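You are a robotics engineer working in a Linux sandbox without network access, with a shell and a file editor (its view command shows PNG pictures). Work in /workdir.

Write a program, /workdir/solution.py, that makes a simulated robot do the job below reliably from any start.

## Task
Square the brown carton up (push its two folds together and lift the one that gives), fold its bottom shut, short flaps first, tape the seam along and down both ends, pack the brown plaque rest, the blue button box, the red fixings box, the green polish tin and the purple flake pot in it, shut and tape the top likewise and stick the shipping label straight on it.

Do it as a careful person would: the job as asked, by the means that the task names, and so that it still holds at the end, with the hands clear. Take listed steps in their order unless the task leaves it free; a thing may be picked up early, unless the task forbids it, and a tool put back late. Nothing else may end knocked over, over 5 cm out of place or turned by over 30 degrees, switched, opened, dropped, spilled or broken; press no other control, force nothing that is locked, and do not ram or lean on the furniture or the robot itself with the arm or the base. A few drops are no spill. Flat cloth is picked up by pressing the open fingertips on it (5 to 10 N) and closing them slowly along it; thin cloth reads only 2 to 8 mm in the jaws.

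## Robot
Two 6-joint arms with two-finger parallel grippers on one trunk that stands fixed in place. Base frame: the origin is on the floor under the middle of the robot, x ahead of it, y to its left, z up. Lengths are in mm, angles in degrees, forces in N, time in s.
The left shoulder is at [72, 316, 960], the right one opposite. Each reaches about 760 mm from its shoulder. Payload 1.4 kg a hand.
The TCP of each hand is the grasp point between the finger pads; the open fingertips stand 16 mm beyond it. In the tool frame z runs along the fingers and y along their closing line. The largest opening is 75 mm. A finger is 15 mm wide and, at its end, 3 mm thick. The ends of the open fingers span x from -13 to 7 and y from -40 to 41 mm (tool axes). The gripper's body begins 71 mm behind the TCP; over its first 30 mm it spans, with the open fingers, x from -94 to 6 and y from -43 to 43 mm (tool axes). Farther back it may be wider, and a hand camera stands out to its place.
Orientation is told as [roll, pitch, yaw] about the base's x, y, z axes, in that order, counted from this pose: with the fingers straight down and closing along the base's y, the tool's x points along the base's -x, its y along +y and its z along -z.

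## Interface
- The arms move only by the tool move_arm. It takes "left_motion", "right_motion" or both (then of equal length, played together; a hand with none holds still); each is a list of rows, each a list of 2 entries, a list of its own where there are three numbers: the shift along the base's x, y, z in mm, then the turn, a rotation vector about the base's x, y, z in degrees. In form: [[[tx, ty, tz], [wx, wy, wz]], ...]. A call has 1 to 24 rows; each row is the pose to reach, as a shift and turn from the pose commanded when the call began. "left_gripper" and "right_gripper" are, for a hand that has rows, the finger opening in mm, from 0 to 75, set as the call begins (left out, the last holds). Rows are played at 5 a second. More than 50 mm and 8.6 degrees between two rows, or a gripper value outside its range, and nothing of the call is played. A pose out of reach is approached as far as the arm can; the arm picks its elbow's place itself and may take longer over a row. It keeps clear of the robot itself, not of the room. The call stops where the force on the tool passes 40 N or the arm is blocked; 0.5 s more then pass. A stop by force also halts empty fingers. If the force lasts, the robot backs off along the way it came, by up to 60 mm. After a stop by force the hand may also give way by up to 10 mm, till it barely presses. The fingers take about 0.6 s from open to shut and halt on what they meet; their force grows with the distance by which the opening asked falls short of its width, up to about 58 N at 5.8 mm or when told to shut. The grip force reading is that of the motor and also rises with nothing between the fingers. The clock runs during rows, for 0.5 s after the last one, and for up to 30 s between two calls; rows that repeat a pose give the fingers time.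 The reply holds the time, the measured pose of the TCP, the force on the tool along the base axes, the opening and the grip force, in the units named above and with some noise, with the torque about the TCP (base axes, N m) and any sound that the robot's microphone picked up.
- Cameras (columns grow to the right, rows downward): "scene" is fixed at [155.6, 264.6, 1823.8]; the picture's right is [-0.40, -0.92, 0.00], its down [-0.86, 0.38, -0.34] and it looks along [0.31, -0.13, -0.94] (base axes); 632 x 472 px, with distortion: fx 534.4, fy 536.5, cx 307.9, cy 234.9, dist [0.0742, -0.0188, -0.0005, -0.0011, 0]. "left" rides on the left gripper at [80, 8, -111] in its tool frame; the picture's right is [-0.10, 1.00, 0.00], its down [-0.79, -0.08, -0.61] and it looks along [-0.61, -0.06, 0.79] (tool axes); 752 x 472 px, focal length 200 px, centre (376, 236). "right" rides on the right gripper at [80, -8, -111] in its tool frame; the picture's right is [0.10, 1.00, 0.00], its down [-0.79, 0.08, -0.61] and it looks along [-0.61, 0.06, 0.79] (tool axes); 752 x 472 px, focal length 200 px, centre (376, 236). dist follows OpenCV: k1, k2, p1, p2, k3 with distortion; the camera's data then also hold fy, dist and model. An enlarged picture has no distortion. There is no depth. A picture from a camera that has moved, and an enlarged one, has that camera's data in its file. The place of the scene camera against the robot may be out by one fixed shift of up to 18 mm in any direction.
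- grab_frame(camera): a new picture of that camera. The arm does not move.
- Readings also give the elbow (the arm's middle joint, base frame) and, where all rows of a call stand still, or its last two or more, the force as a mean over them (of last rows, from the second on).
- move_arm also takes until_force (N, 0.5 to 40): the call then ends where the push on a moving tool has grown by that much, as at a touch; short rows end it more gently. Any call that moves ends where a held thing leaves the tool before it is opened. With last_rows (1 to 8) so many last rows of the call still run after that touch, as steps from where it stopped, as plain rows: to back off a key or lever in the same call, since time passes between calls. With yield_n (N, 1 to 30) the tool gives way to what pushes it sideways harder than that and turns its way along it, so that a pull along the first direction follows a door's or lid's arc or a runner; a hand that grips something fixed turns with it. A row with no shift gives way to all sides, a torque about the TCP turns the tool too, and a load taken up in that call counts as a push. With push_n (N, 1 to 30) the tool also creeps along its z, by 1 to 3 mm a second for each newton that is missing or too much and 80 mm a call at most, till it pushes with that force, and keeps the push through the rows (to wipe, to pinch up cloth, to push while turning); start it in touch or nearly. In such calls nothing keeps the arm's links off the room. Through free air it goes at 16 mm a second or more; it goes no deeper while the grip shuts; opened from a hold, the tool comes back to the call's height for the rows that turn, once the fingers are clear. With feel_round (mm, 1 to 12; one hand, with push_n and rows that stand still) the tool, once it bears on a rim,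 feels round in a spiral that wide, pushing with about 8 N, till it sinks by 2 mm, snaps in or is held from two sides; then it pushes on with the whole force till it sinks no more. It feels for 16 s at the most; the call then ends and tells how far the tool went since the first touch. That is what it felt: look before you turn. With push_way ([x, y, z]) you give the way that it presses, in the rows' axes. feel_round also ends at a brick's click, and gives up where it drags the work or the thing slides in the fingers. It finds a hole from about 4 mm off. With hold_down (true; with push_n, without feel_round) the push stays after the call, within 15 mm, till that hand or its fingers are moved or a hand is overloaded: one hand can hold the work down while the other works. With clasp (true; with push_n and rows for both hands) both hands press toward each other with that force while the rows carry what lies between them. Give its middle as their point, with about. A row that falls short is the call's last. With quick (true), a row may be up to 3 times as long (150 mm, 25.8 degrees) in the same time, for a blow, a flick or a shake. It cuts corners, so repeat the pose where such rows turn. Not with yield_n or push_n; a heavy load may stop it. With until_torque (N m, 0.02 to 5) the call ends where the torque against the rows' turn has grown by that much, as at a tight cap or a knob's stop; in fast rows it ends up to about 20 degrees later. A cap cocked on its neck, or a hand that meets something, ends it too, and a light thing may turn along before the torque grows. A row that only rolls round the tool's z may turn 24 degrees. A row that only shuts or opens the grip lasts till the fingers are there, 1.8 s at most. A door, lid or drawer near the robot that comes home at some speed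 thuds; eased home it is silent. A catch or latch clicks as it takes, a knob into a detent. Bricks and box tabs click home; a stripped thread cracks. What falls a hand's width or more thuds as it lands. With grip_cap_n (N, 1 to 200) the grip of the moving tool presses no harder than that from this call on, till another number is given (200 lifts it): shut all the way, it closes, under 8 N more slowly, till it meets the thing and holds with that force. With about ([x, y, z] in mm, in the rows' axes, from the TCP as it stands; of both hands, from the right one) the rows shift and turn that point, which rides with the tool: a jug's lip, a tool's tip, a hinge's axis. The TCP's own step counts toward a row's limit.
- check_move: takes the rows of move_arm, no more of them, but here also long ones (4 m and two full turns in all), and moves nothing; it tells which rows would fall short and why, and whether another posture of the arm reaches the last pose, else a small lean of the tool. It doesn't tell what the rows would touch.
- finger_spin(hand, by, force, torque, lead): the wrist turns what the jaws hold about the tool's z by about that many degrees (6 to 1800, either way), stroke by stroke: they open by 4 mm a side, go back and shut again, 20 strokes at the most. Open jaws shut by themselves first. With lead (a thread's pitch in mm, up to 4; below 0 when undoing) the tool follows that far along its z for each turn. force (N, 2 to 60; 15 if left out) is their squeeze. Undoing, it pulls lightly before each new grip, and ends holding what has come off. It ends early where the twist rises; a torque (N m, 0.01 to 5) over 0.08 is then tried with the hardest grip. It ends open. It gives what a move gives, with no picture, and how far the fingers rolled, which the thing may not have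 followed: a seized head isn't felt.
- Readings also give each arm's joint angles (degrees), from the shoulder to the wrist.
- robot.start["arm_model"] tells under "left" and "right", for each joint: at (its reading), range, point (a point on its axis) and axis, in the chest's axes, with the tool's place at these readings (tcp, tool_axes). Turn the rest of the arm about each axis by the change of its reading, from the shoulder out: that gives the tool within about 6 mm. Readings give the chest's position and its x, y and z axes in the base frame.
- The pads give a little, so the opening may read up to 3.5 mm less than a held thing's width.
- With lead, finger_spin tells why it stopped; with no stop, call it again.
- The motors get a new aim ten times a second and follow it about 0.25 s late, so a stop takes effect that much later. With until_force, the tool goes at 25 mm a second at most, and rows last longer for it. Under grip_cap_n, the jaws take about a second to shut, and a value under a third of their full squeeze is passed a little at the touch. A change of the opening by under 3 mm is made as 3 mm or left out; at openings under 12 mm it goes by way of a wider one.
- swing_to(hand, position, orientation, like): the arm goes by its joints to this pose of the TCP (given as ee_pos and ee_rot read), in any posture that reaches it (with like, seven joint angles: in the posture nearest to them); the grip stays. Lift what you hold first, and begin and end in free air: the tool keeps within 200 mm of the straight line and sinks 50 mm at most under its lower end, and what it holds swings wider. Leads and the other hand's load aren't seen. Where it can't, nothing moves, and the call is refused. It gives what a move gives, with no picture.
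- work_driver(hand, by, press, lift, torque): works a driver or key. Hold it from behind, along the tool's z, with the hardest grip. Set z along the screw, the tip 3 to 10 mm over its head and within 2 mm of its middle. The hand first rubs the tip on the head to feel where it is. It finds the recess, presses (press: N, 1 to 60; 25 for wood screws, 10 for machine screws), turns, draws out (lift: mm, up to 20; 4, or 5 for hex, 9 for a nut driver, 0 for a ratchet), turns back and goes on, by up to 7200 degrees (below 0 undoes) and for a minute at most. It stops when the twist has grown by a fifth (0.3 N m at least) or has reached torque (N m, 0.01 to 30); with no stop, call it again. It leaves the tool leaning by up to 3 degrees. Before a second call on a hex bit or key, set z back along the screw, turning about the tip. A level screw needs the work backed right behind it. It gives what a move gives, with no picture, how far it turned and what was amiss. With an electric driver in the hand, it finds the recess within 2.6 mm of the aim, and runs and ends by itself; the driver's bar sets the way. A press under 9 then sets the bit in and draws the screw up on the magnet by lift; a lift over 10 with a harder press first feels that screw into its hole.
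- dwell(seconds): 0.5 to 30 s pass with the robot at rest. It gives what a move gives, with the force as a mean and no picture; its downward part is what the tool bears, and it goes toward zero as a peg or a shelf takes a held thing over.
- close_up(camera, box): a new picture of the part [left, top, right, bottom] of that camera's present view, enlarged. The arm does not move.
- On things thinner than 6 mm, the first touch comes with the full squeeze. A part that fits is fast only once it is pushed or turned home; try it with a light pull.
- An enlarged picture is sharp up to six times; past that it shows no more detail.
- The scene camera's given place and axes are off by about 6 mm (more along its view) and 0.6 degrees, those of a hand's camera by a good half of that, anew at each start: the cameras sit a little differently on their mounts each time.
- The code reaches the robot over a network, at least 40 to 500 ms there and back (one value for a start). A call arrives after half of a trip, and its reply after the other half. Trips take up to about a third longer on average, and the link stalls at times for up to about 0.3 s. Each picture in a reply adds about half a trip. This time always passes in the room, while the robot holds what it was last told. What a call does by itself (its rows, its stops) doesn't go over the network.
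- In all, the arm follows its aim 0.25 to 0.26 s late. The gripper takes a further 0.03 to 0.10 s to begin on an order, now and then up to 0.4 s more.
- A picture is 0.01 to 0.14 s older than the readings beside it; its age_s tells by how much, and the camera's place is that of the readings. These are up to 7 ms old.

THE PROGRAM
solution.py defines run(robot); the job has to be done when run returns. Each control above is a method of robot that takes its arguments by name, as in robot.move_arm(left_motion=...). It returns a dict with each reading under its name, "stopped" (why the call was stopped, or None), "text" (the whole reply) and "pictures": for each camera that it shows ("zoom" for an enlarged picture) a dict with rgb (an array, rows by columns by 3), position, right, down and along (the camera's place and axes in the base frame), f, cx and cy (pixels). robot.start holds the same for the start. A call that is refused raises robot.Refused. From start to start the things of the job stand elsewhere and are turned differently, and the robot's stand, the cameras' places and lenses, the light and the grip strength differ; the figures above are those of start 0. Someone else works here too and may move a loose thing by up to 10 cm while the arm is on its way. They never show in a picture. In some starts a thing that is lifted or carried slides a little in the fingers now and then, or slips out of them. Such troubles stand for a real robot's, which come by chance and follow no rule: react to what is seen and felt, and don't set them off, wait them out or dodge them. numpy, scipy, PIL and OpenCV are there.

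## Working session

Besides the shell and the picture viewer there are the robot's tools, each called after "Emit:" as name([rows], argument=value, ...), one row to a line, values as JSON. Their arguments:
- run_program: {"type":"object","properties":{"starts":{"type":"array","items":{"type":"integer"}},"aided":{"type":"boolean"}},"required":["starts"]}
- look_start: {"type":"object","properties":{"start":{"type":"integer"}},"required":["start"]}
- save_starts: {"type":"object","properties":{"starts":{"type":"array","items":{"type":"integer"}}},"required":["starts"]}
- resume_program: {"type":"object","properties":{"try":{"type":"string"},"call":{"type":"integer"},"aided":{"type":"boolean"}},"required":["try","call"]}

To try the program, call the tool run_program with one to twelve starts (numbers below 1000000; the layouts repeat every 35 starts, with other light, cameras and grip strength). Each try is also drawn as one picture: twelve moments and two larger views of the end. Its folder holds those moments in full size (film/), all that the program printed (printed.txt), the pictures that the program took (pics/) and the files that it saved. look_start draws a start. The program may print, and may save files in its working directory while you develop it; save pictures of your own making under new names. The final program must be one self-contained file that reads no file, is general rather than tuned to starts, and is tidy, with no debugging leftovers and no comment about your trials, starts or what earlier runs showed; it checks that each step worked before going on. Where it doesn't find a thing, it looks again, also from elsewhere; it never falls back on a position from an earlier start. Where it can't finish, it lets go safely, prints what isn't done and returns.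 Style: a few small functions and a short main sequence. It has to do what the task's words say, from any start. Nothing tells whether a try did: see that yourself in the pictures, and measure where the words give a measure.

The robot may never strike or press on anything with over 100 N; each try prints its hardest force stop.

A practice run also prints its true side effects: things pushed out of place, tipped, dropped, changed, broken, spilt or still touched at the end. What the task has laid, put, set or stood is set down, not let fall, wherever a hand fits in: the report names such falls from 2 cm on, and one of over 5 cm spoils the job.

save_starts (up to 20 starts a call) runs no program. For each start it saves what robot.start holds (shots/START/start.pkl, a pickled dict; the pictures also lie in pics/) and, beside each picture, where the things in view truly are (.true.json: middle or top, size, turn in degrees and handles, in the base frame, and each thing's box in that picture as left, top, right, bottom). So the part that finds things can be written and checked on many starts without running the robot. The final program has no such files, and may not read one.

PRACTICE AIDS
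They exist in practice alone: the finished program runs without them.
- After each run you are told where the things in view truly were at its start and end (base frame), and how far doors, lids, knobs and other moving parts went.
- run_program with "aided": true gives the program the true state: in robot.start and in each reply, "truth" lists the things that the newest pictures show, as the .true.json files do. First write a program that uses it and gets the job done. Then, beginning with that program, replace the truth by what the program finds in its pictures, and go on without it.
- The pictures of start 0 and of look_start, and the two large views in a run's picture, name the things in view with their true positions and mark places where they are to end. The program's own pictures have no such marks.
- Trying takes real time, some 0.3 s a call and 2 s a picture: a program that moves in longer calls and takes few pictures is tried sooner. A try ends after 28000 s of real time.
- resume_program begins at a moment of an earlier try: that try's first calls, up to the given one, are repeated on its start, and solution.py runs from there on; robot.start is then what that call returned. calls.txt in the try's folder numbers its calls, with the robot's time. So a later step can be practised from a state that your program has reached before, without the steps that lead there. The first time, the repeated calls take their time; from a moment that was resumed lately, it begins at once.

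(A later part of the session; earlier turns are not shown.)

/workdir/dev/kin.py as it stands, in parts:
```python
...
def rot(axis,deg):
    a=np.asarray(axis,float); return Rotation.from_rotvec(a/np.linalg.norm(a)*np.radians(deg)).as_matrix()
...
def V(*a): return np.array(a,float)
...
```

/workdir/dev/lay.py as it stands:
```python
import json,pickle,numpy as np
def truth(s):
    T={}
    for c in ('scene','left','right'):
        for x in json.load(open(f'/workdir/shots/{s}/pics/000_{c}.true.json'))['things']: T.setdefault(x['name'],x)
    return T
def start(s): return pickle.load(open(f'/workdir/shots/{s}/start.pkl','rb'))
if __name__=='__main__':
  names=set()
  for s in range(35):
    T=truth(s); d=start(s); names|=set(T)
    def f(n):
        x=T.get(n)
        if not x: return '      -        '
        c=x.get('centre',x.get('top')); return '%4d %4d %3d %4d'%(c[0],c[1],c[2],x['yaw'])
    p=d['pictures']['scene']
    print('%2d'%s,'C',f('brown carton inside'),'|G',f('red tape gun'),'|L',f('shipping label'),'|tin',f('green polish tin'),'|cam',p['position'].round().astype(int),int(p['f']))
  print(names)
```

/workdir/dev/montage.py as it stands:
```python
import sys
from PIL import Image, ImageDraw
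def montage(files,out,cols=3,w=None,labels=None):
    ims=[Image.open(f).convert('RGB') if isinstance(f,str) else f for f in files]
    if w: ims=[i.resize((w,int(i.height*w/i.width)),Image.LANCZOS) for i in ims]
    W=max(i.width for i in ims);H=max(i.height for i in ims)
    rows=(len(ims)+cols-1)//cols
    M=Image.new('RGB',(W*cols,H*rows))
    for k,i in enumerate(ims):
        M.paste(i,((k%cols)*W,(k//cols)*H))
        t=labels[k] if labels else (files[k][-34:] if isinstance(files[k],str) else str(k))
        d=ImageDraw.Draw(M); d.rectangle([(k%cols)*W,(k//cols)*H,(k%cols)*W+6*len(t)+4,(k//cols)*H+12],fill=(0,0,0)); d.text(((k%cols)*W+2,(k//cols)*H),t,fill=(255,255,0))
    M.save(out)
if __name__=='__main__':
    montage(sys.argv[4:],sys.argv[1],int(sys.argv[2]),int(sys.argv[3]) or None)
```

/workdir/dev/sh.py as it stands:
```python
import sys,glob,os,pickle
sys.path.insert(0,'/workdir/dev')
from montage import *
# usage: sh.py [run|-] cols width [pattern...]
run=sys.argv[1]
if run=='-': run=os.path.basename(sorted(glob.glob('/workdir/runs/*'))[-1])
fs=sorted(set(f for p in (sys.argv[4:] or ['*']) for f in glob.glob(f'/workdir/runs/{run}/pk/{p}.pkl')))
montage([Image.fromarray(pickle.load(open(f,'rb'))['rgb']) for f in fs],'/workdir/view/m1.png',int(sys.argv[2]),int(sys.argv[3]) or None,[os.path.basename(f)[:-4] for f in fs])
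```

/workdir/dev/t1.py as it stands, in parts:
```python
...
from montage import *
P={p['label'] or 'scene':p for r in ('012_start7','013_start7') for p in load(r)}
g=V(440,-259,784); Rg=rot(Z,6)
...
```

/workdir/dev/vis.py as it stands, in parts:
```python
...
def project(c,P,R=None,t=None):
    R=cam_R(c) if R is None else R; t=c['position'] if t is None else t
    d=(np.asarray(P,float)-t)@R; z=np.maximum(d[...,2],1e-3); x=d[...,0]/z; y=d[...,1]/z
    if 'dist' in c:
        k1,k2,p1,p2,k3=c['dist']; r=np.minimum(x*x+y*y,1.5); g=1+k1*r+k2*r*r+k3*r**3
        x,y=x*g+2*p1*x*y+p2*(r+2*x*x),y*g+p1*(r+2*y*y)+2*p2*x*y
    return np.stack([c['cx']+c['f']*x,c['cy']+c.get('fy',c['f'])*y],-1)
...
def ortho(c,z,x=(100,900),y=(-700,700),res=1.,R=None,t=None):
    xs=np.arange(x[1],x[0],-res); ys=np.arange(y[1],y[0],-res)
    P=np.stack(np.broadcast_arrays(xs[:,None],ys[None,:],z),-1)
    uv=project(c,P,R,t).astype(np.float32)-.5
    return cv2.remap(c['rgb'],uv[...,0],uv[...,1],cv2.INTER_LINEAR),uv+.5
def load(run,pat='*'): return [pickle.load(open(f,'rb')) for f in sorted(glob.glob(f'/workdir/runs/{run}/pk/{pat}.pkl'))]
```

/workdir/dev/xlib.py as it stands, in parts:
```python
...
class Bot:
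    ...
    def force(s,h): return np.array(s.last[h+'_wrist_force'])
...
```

Emit:
resume_program(try="034_start29", call=96, aided=true)

```text
start 29: the program ran to its end; ended at 229 s after 26 calls; force stops 0; side effects: pk gun is still touched; carton front bottom is still touched; carton back bottom is still touched; picture: runs/038_start29/film.png
truly, at the start (base frame, mm): brown carton middle [428.0, 80.0, 742.0], turned -85.0 degrees; brown plaque rest middle [417.0, 469.0, 767.0], turned 58.0 degrees; brown carton inside top [383.0, 76.0, 828.0], turned -85.0 degrees; blue button box middle [598.0, 305.0, 769.0], turned 58.0 degrees; red fixings box middle [570.0, 422.0, 770.0], turned 58.0 degrees; green polish tin middle [460.0, 396.0, 766.0], turned 58.0 degrees; purple flake pot middle [512.0, 334.0, 774.0], turned 58.0 degrees; shipping label middle [463.0, -480.0, 830.0], turned -92.0 degrees; label feeder middle [489.0, -481.0, 792.0], turned -92.0 degrees; packing board middle [510.0, -410.0, 747.0], turned -92.0 degrees; red tape gun middle [511.0, -325.0, 784.0], turned -2.0 degrees; brown carton right bottom flap middle [357.0, -133.0, 745.0], turned to -0.0 degrees (shut 90.0, open 0.0); brown carton back bottom flap middle [350.0, -98.0, 752.0], turned to 0.0 degrees (shut 90.0, open 0.0); brown carton right wall middle [447.0, -125.0, 745.0], turned to 2.0 degrees (shut 90.0, open 0.0); brown carton back wall middle [444.0, -89.0, 752.0], turned to 178.0 degrees (shut 90.0, open 0.0); order board middle [522.0, 392.0, 747.0], turned 58.0 degrees
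truly, at the end (base frame, mm): brown carton middle [466.0, -138.0, 876.0], turned 7.0 degrees; brown plaque rest middle [417.0, 469.0, 767.0], turned 58.0 degrees; brown carton inside top [455.0, -52.0, 921.0], turned 7.0 degrees; blue button box middle [598.0, 305.0, 769.0], turned 58.0 degrees; red fixings box middle [570.0, 422.0, 770.0], turned 58.0 degrees; green polish tin middle [460.0, 396.0, 766.0], turned 58.0 degrees; purple flake pot middle [512.0, 334.0, 774.0], turned 58.0 degrees; shipping label middle [463.0, -480.0, 830.0], turned -92.0 degrees; brown carton left bottom flap middle [374.0, -61.0, 923.0], turned to 90.0 degrees (shut 90.0, open 0.0); brown carton back bottom flap middle [444.0, -10.0, 927.0], turned to 90.3 degrees (shut 90.0, open 0.0); brown carton left wall middle [331.0, -68.0, 876.0], turned to 92.1 degrees (shut 90.0, open 0.0); red tape gun middle [356.0, -151.0, 1171.0], turned 5.0 degrees; brown carton front bottom flap middle [461.0, -96.0, 927.0], turned to 90.3 degrees (shut 90.0, open 0.0); brown carton back wall middle [438.0, 33.0, 876.0], turned to 87.9 degrees (shut 90.0, open 0.0); brown carton right bottom flap middle [531.0, -45.0, 923.0], turned to 90.0 degrees (shut 90.0, open 0.0); brown carton left top flap middle [332.0, -67.0, 786.0], turned to 0.3 degrees (shut 90.0, open 0.0)
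truly, parts that move: brown carton right bottom flap turns from 90 (shut) to 0 (open) degrees: -0 at the start, -0 to 90 on the way, 90 at the end; brown carton back bottom flap turns from 90 (shut) to 0 (open) degrees: 0 at the start, 0 to 90.3 on the way, 90.3 at the end; brown carton right wall turns from 90 (shut) to 0 (open) degrees: 2 at the start, 2 to 2 on the way, 2 at the end; brown carton back wall turns from 90 (shut) to 0 (open) degrees: 178 at the start, 87.9 to 178 on the way, 87.9 at the end; brown carton left bottom flap turns from 90 (shut) to 0 (open) degrees: 90 at the start, 90 to 90 on the way, 90 at the end; brown carton left wall turns from 90 (shut) to 0 (open) degrees: 92.1 at the start, 92.1 to 92.1 on the way, 92.1 at the end; brown carton front bottom flap turns from 90 (shut) to 0 (open) degrees: 90.3 at the start, 90.3 to 90.3 on the way, 90.3 at the end; brown carton left top flap turns from 90 (shut) to 0 (open) degrees: 0.3 at the start, 0.3 to 0.3 on the way, 0.3 at the end
```

```bash
cd /workdir; ./L; python dev/sh.py - 3 500
```

```text
/workdir/runs/038_start29
(-112, 50, -55) [106.    0.6  53.7] [-3.8 -0.8 -5.2]
(-112, 16, -55) [108.7   0.5  21.6] [-0.1 -0.1 -1.8]
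(-112, 12, -55, 0) [109.   -0.5  18.6] [ 0.1 -0.1 -2.1]
(-102, 12, -55, 1) [102.2   1.   15.1] [ 2.3  0.6 -5.2]
(-92, 12, -55, 2) [93.6 -0.4 13.2] [ 4.6  0.3 -0.9]
(-82, 12, -55, 3) [83.5 -0.1 13.5] [ 3.5  0.3 -1.4]
  NOTE 104 ['heard: rip']
(-72, 12, -55, 4) [74.  -1.  12.5] [ 2.6  0.2 -1.1]
(-62, 12, -55, 5) [66.3 -0.7 11.7] [3.2 0.2 1.7]
  NOTE 106 ['heard: rip']
(-50, 12, -55, 4) [52.6 -1.3 12.9] [ 2.9  0.  -1.2]
(-40, 12, -55, 3) [43.1 -1.5 12.6] [ 2.8 -0.2 -1.1]
(-30, 12, -55, 2) [33.5 -2.1 14.5] [ 3.6 -0.6 -3.2]
(-20, 12, -55, 1) [22.8 -2.5 13.9] [ 2.7 -1.  -2.1]
(-10, 12, -55, 0) [16.8 -3.6 18.6] [ 3.  -0.2 -3.8]
 carton [466.0, -138.0, 876.0] yaw 7.0 tilt 90 |bbf=90 bw=87 fbf=90 lbf=90 ltf=0 lw=92 rbf=90
  NOTE 112 ['heard: rip']
(0, 12, -55, 6) [10.5 -5.9 12.1] [ 4.5 -0.7  3.2]
  NOTE 113 ['heard: rip']
(15, 12, -55, 6) [ -2.8 -10.6  12.4] [ 4.  -1.5  1.9]
 carton [466.0, -138.0, 876.0] yaw 7.0 tilt 90 |bbf=90 bw=87 fbf=90 lbf=90 ltf=0 lw=92 rbf=90
(15, 30, -55) [-10.2  -6.1  31.8] [ 1.1 -0.4 -7. ]
(15, 50, -55) [-10.4  -3.8  53.8] [ 0.2  1.9 -7. ]
(15, 70, -55) [-10.7  -3.8  73.7] [-1.3  0.3 -6. ]
(15, 90, -55) [-10.7  -4.6  92.8] [ 0.2  1.1 -6.6]
  NOTE 119 ['heard: snap']
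(15, 110, -55) [-11.6  -5.  112.5] [ 0.7  1.5 -6.9]
(15, 130, -55) [-11.8  -4.7 136. ] [-1.9  0.2 -6. ]
(15, 130, -55, 0, -90) [  -6.4 -104.6  126.2] [-2.9  1.2 -6.5]
 carton [466.0, -138.0, 876.0] yaw 7.0 tilt 90 |bbf=90 bw=87 fbf=90 lbf=90 ltf=0 lw=92 rbf=90
09:44:23
```

View /workdir/view/m1.png

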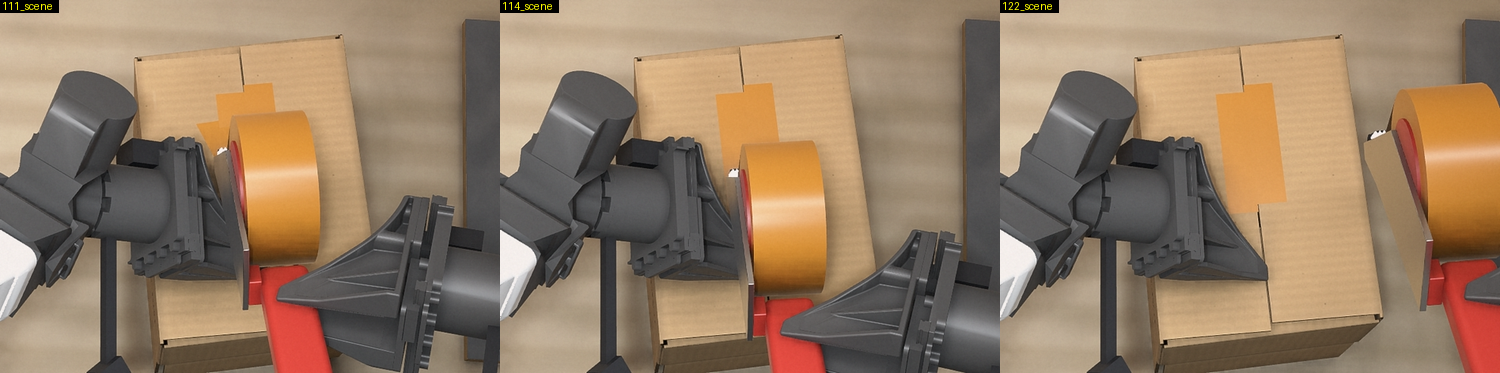

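```bash
cd /workdir
cd dev; cat > t7.py <<'EOF'
from vis import *
out=[]
for pic in load('012_start7','004*')+load('012_start7','005*')+load('011_start7','014*')+load('026_start29','007*'):
    G,yaw=(V(440,-259,757),6) if len(out)<3 else (V(511,-326,877),-2)
    a=np.arange(-70,170,.4); y=np.arange(80,-80,-.4); A,B=np.meshgrid(a,y); L=np.stack([A,B,0*A],-1)
    uv=project(pic,G+L@rot(Z,yaw).T).astype(np.float32)-.5; im=cv2.remap(pic['rgb'],uv[...,0],uv[...,1],cv2.INTER_CUBIC); im=(255*(im/255)**.7).astype(np.uint8); g=im.copy()
    for v in range(-60,170,20): x=int((v+70)/.4); cv2.line(g,(x,0),(x,999),(0,255,255),1); cv2.putText(im,str(v),(x-12,12),0,.4,(0,0,255))
    for v in range(-60,80,20): x=int((80-v)/.4); cv2.line(g,(0,x),(999,x),(0,255,255),1); cv2.putText(im,str(v),(0,x),0,.4,(0,0,255))
    out.append((im*.8+g*.2).astype(np.uint8))
cv2.imwrite('/workdir/view/m1.png',np.vstack([np.hstack(out[:2]),np.hstack(out[2:])])[...,::-1])
EOF
python t7.py
```

```text
(no output)
```

View /workdir/view/m1.png

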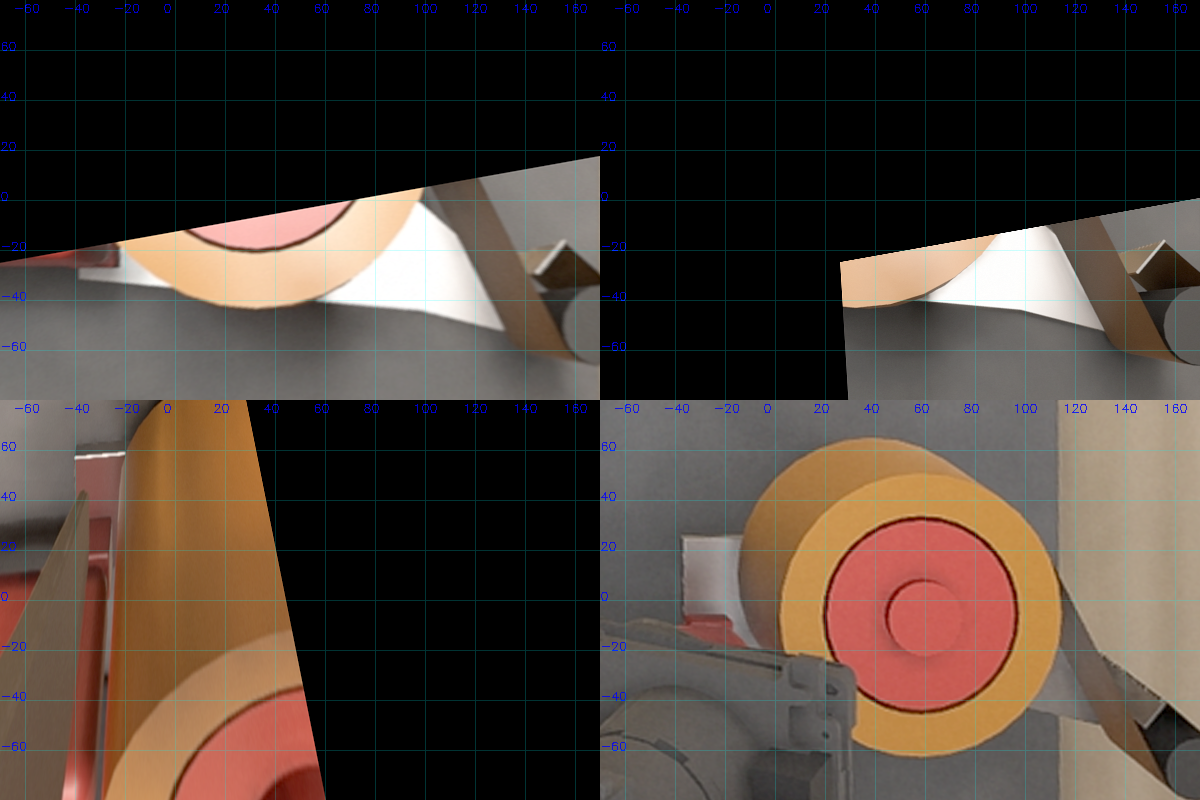

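```bash
cd /workdir/dev; cat > t8.py <<'EOF'
from vis import *
from lay import *
from montage import *
ims=[];lab=[]
for s in sorted(range(35),key=lambda s:truth(s)['shipping label']['centre'][0]):
    T=truth(s); pic=start(s)['pictures']['scene']; L=T['shipping label']['centre']
    im=ortho(pic,740,(80,900),(-560,560),4)[0].copy()
    for x in range(100,901,100): cv2.line(im,(0,(900-x)//4),(8,(900-x)//4),(255,255,0),1); cv2.line(im,(137,(900-x)//4),(143,(900-x)//4),(0,0,255),1)
    v=int(900-L[0]+165)//4; cv2.line(im,(0,v),(60,v),(255,0,0),1)
    ims.append(Image.fromarray(im)); lab.append('%d L%d,%d'%(s,L[0],L[1]))
montage(ims,'/workdir/view/m1.png',7,None,lab)
EOF
python t8.py
```

```text
(no output)
```

View /workdir/view/m1.png

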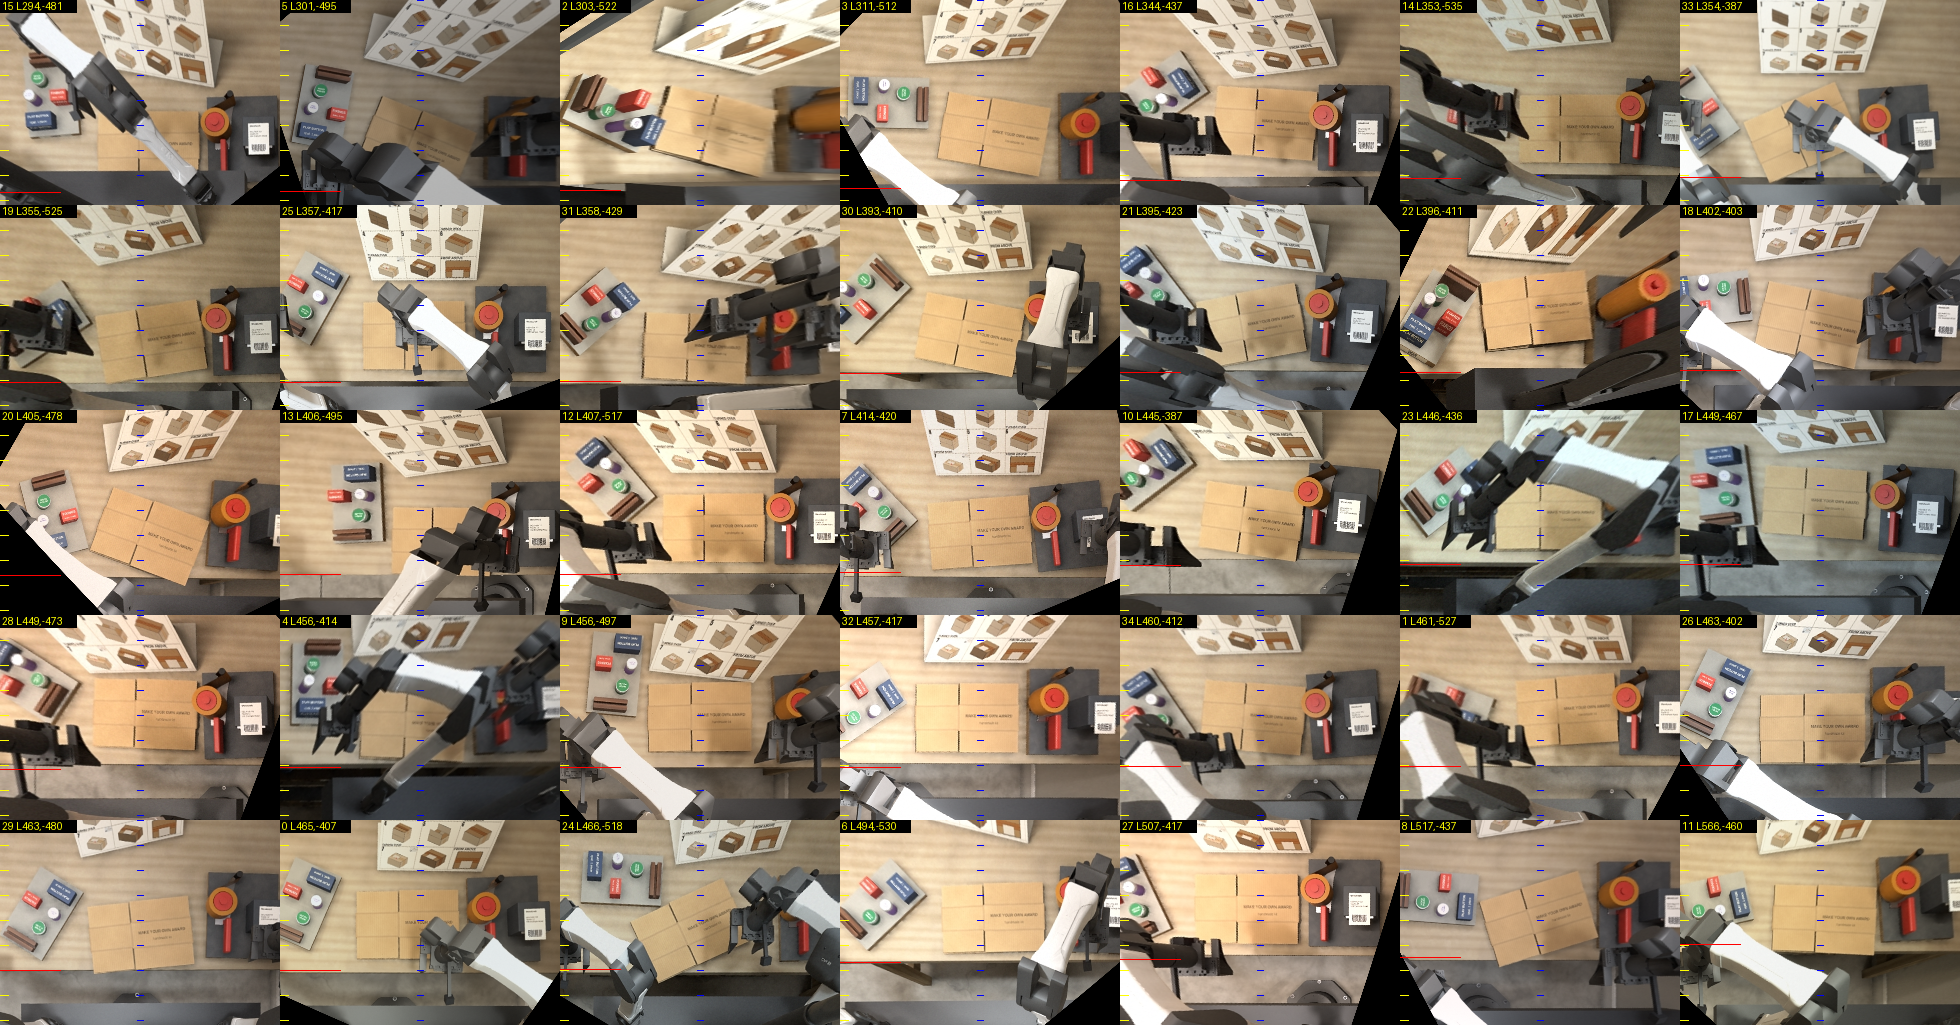

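```bash
cd /workdir; ls; ls dev runs | head -100
```

```text
L
dev
pics
runs
shots
solution.py
start0
view
dev:
__pycache__
ba.py
c1.py
c2.py
c3.py
c4.py
c5.py
c6.py
cal_0.pkl
cal_29.pkl
cal_7.pkl
k0.py
kin.py
lay.py
montage.py
sh.py
t1.py
t2.py
t3.py
t4.py
t5.py
t6.py
t7.py
t8.py
vis.py
xlib.py

runs:
003_start7
004_start2
005_start0
005_start29
005_start7
006_start29
007_start29
008_start29
009_start29
010_start29
011_start7
012_start7
013_start7
014_start29
015_start29
016_start29
017_start29
018_start29
019_start29
020_start29
021_start29
022_start29
023_start29
024_start29
025_start29
026_start29
027_start29
028_start29
029_start29
030_start29
031_start29
032_start29
033_start29
034_start29
035_start29
036_start29
037_start29
038_start29
```

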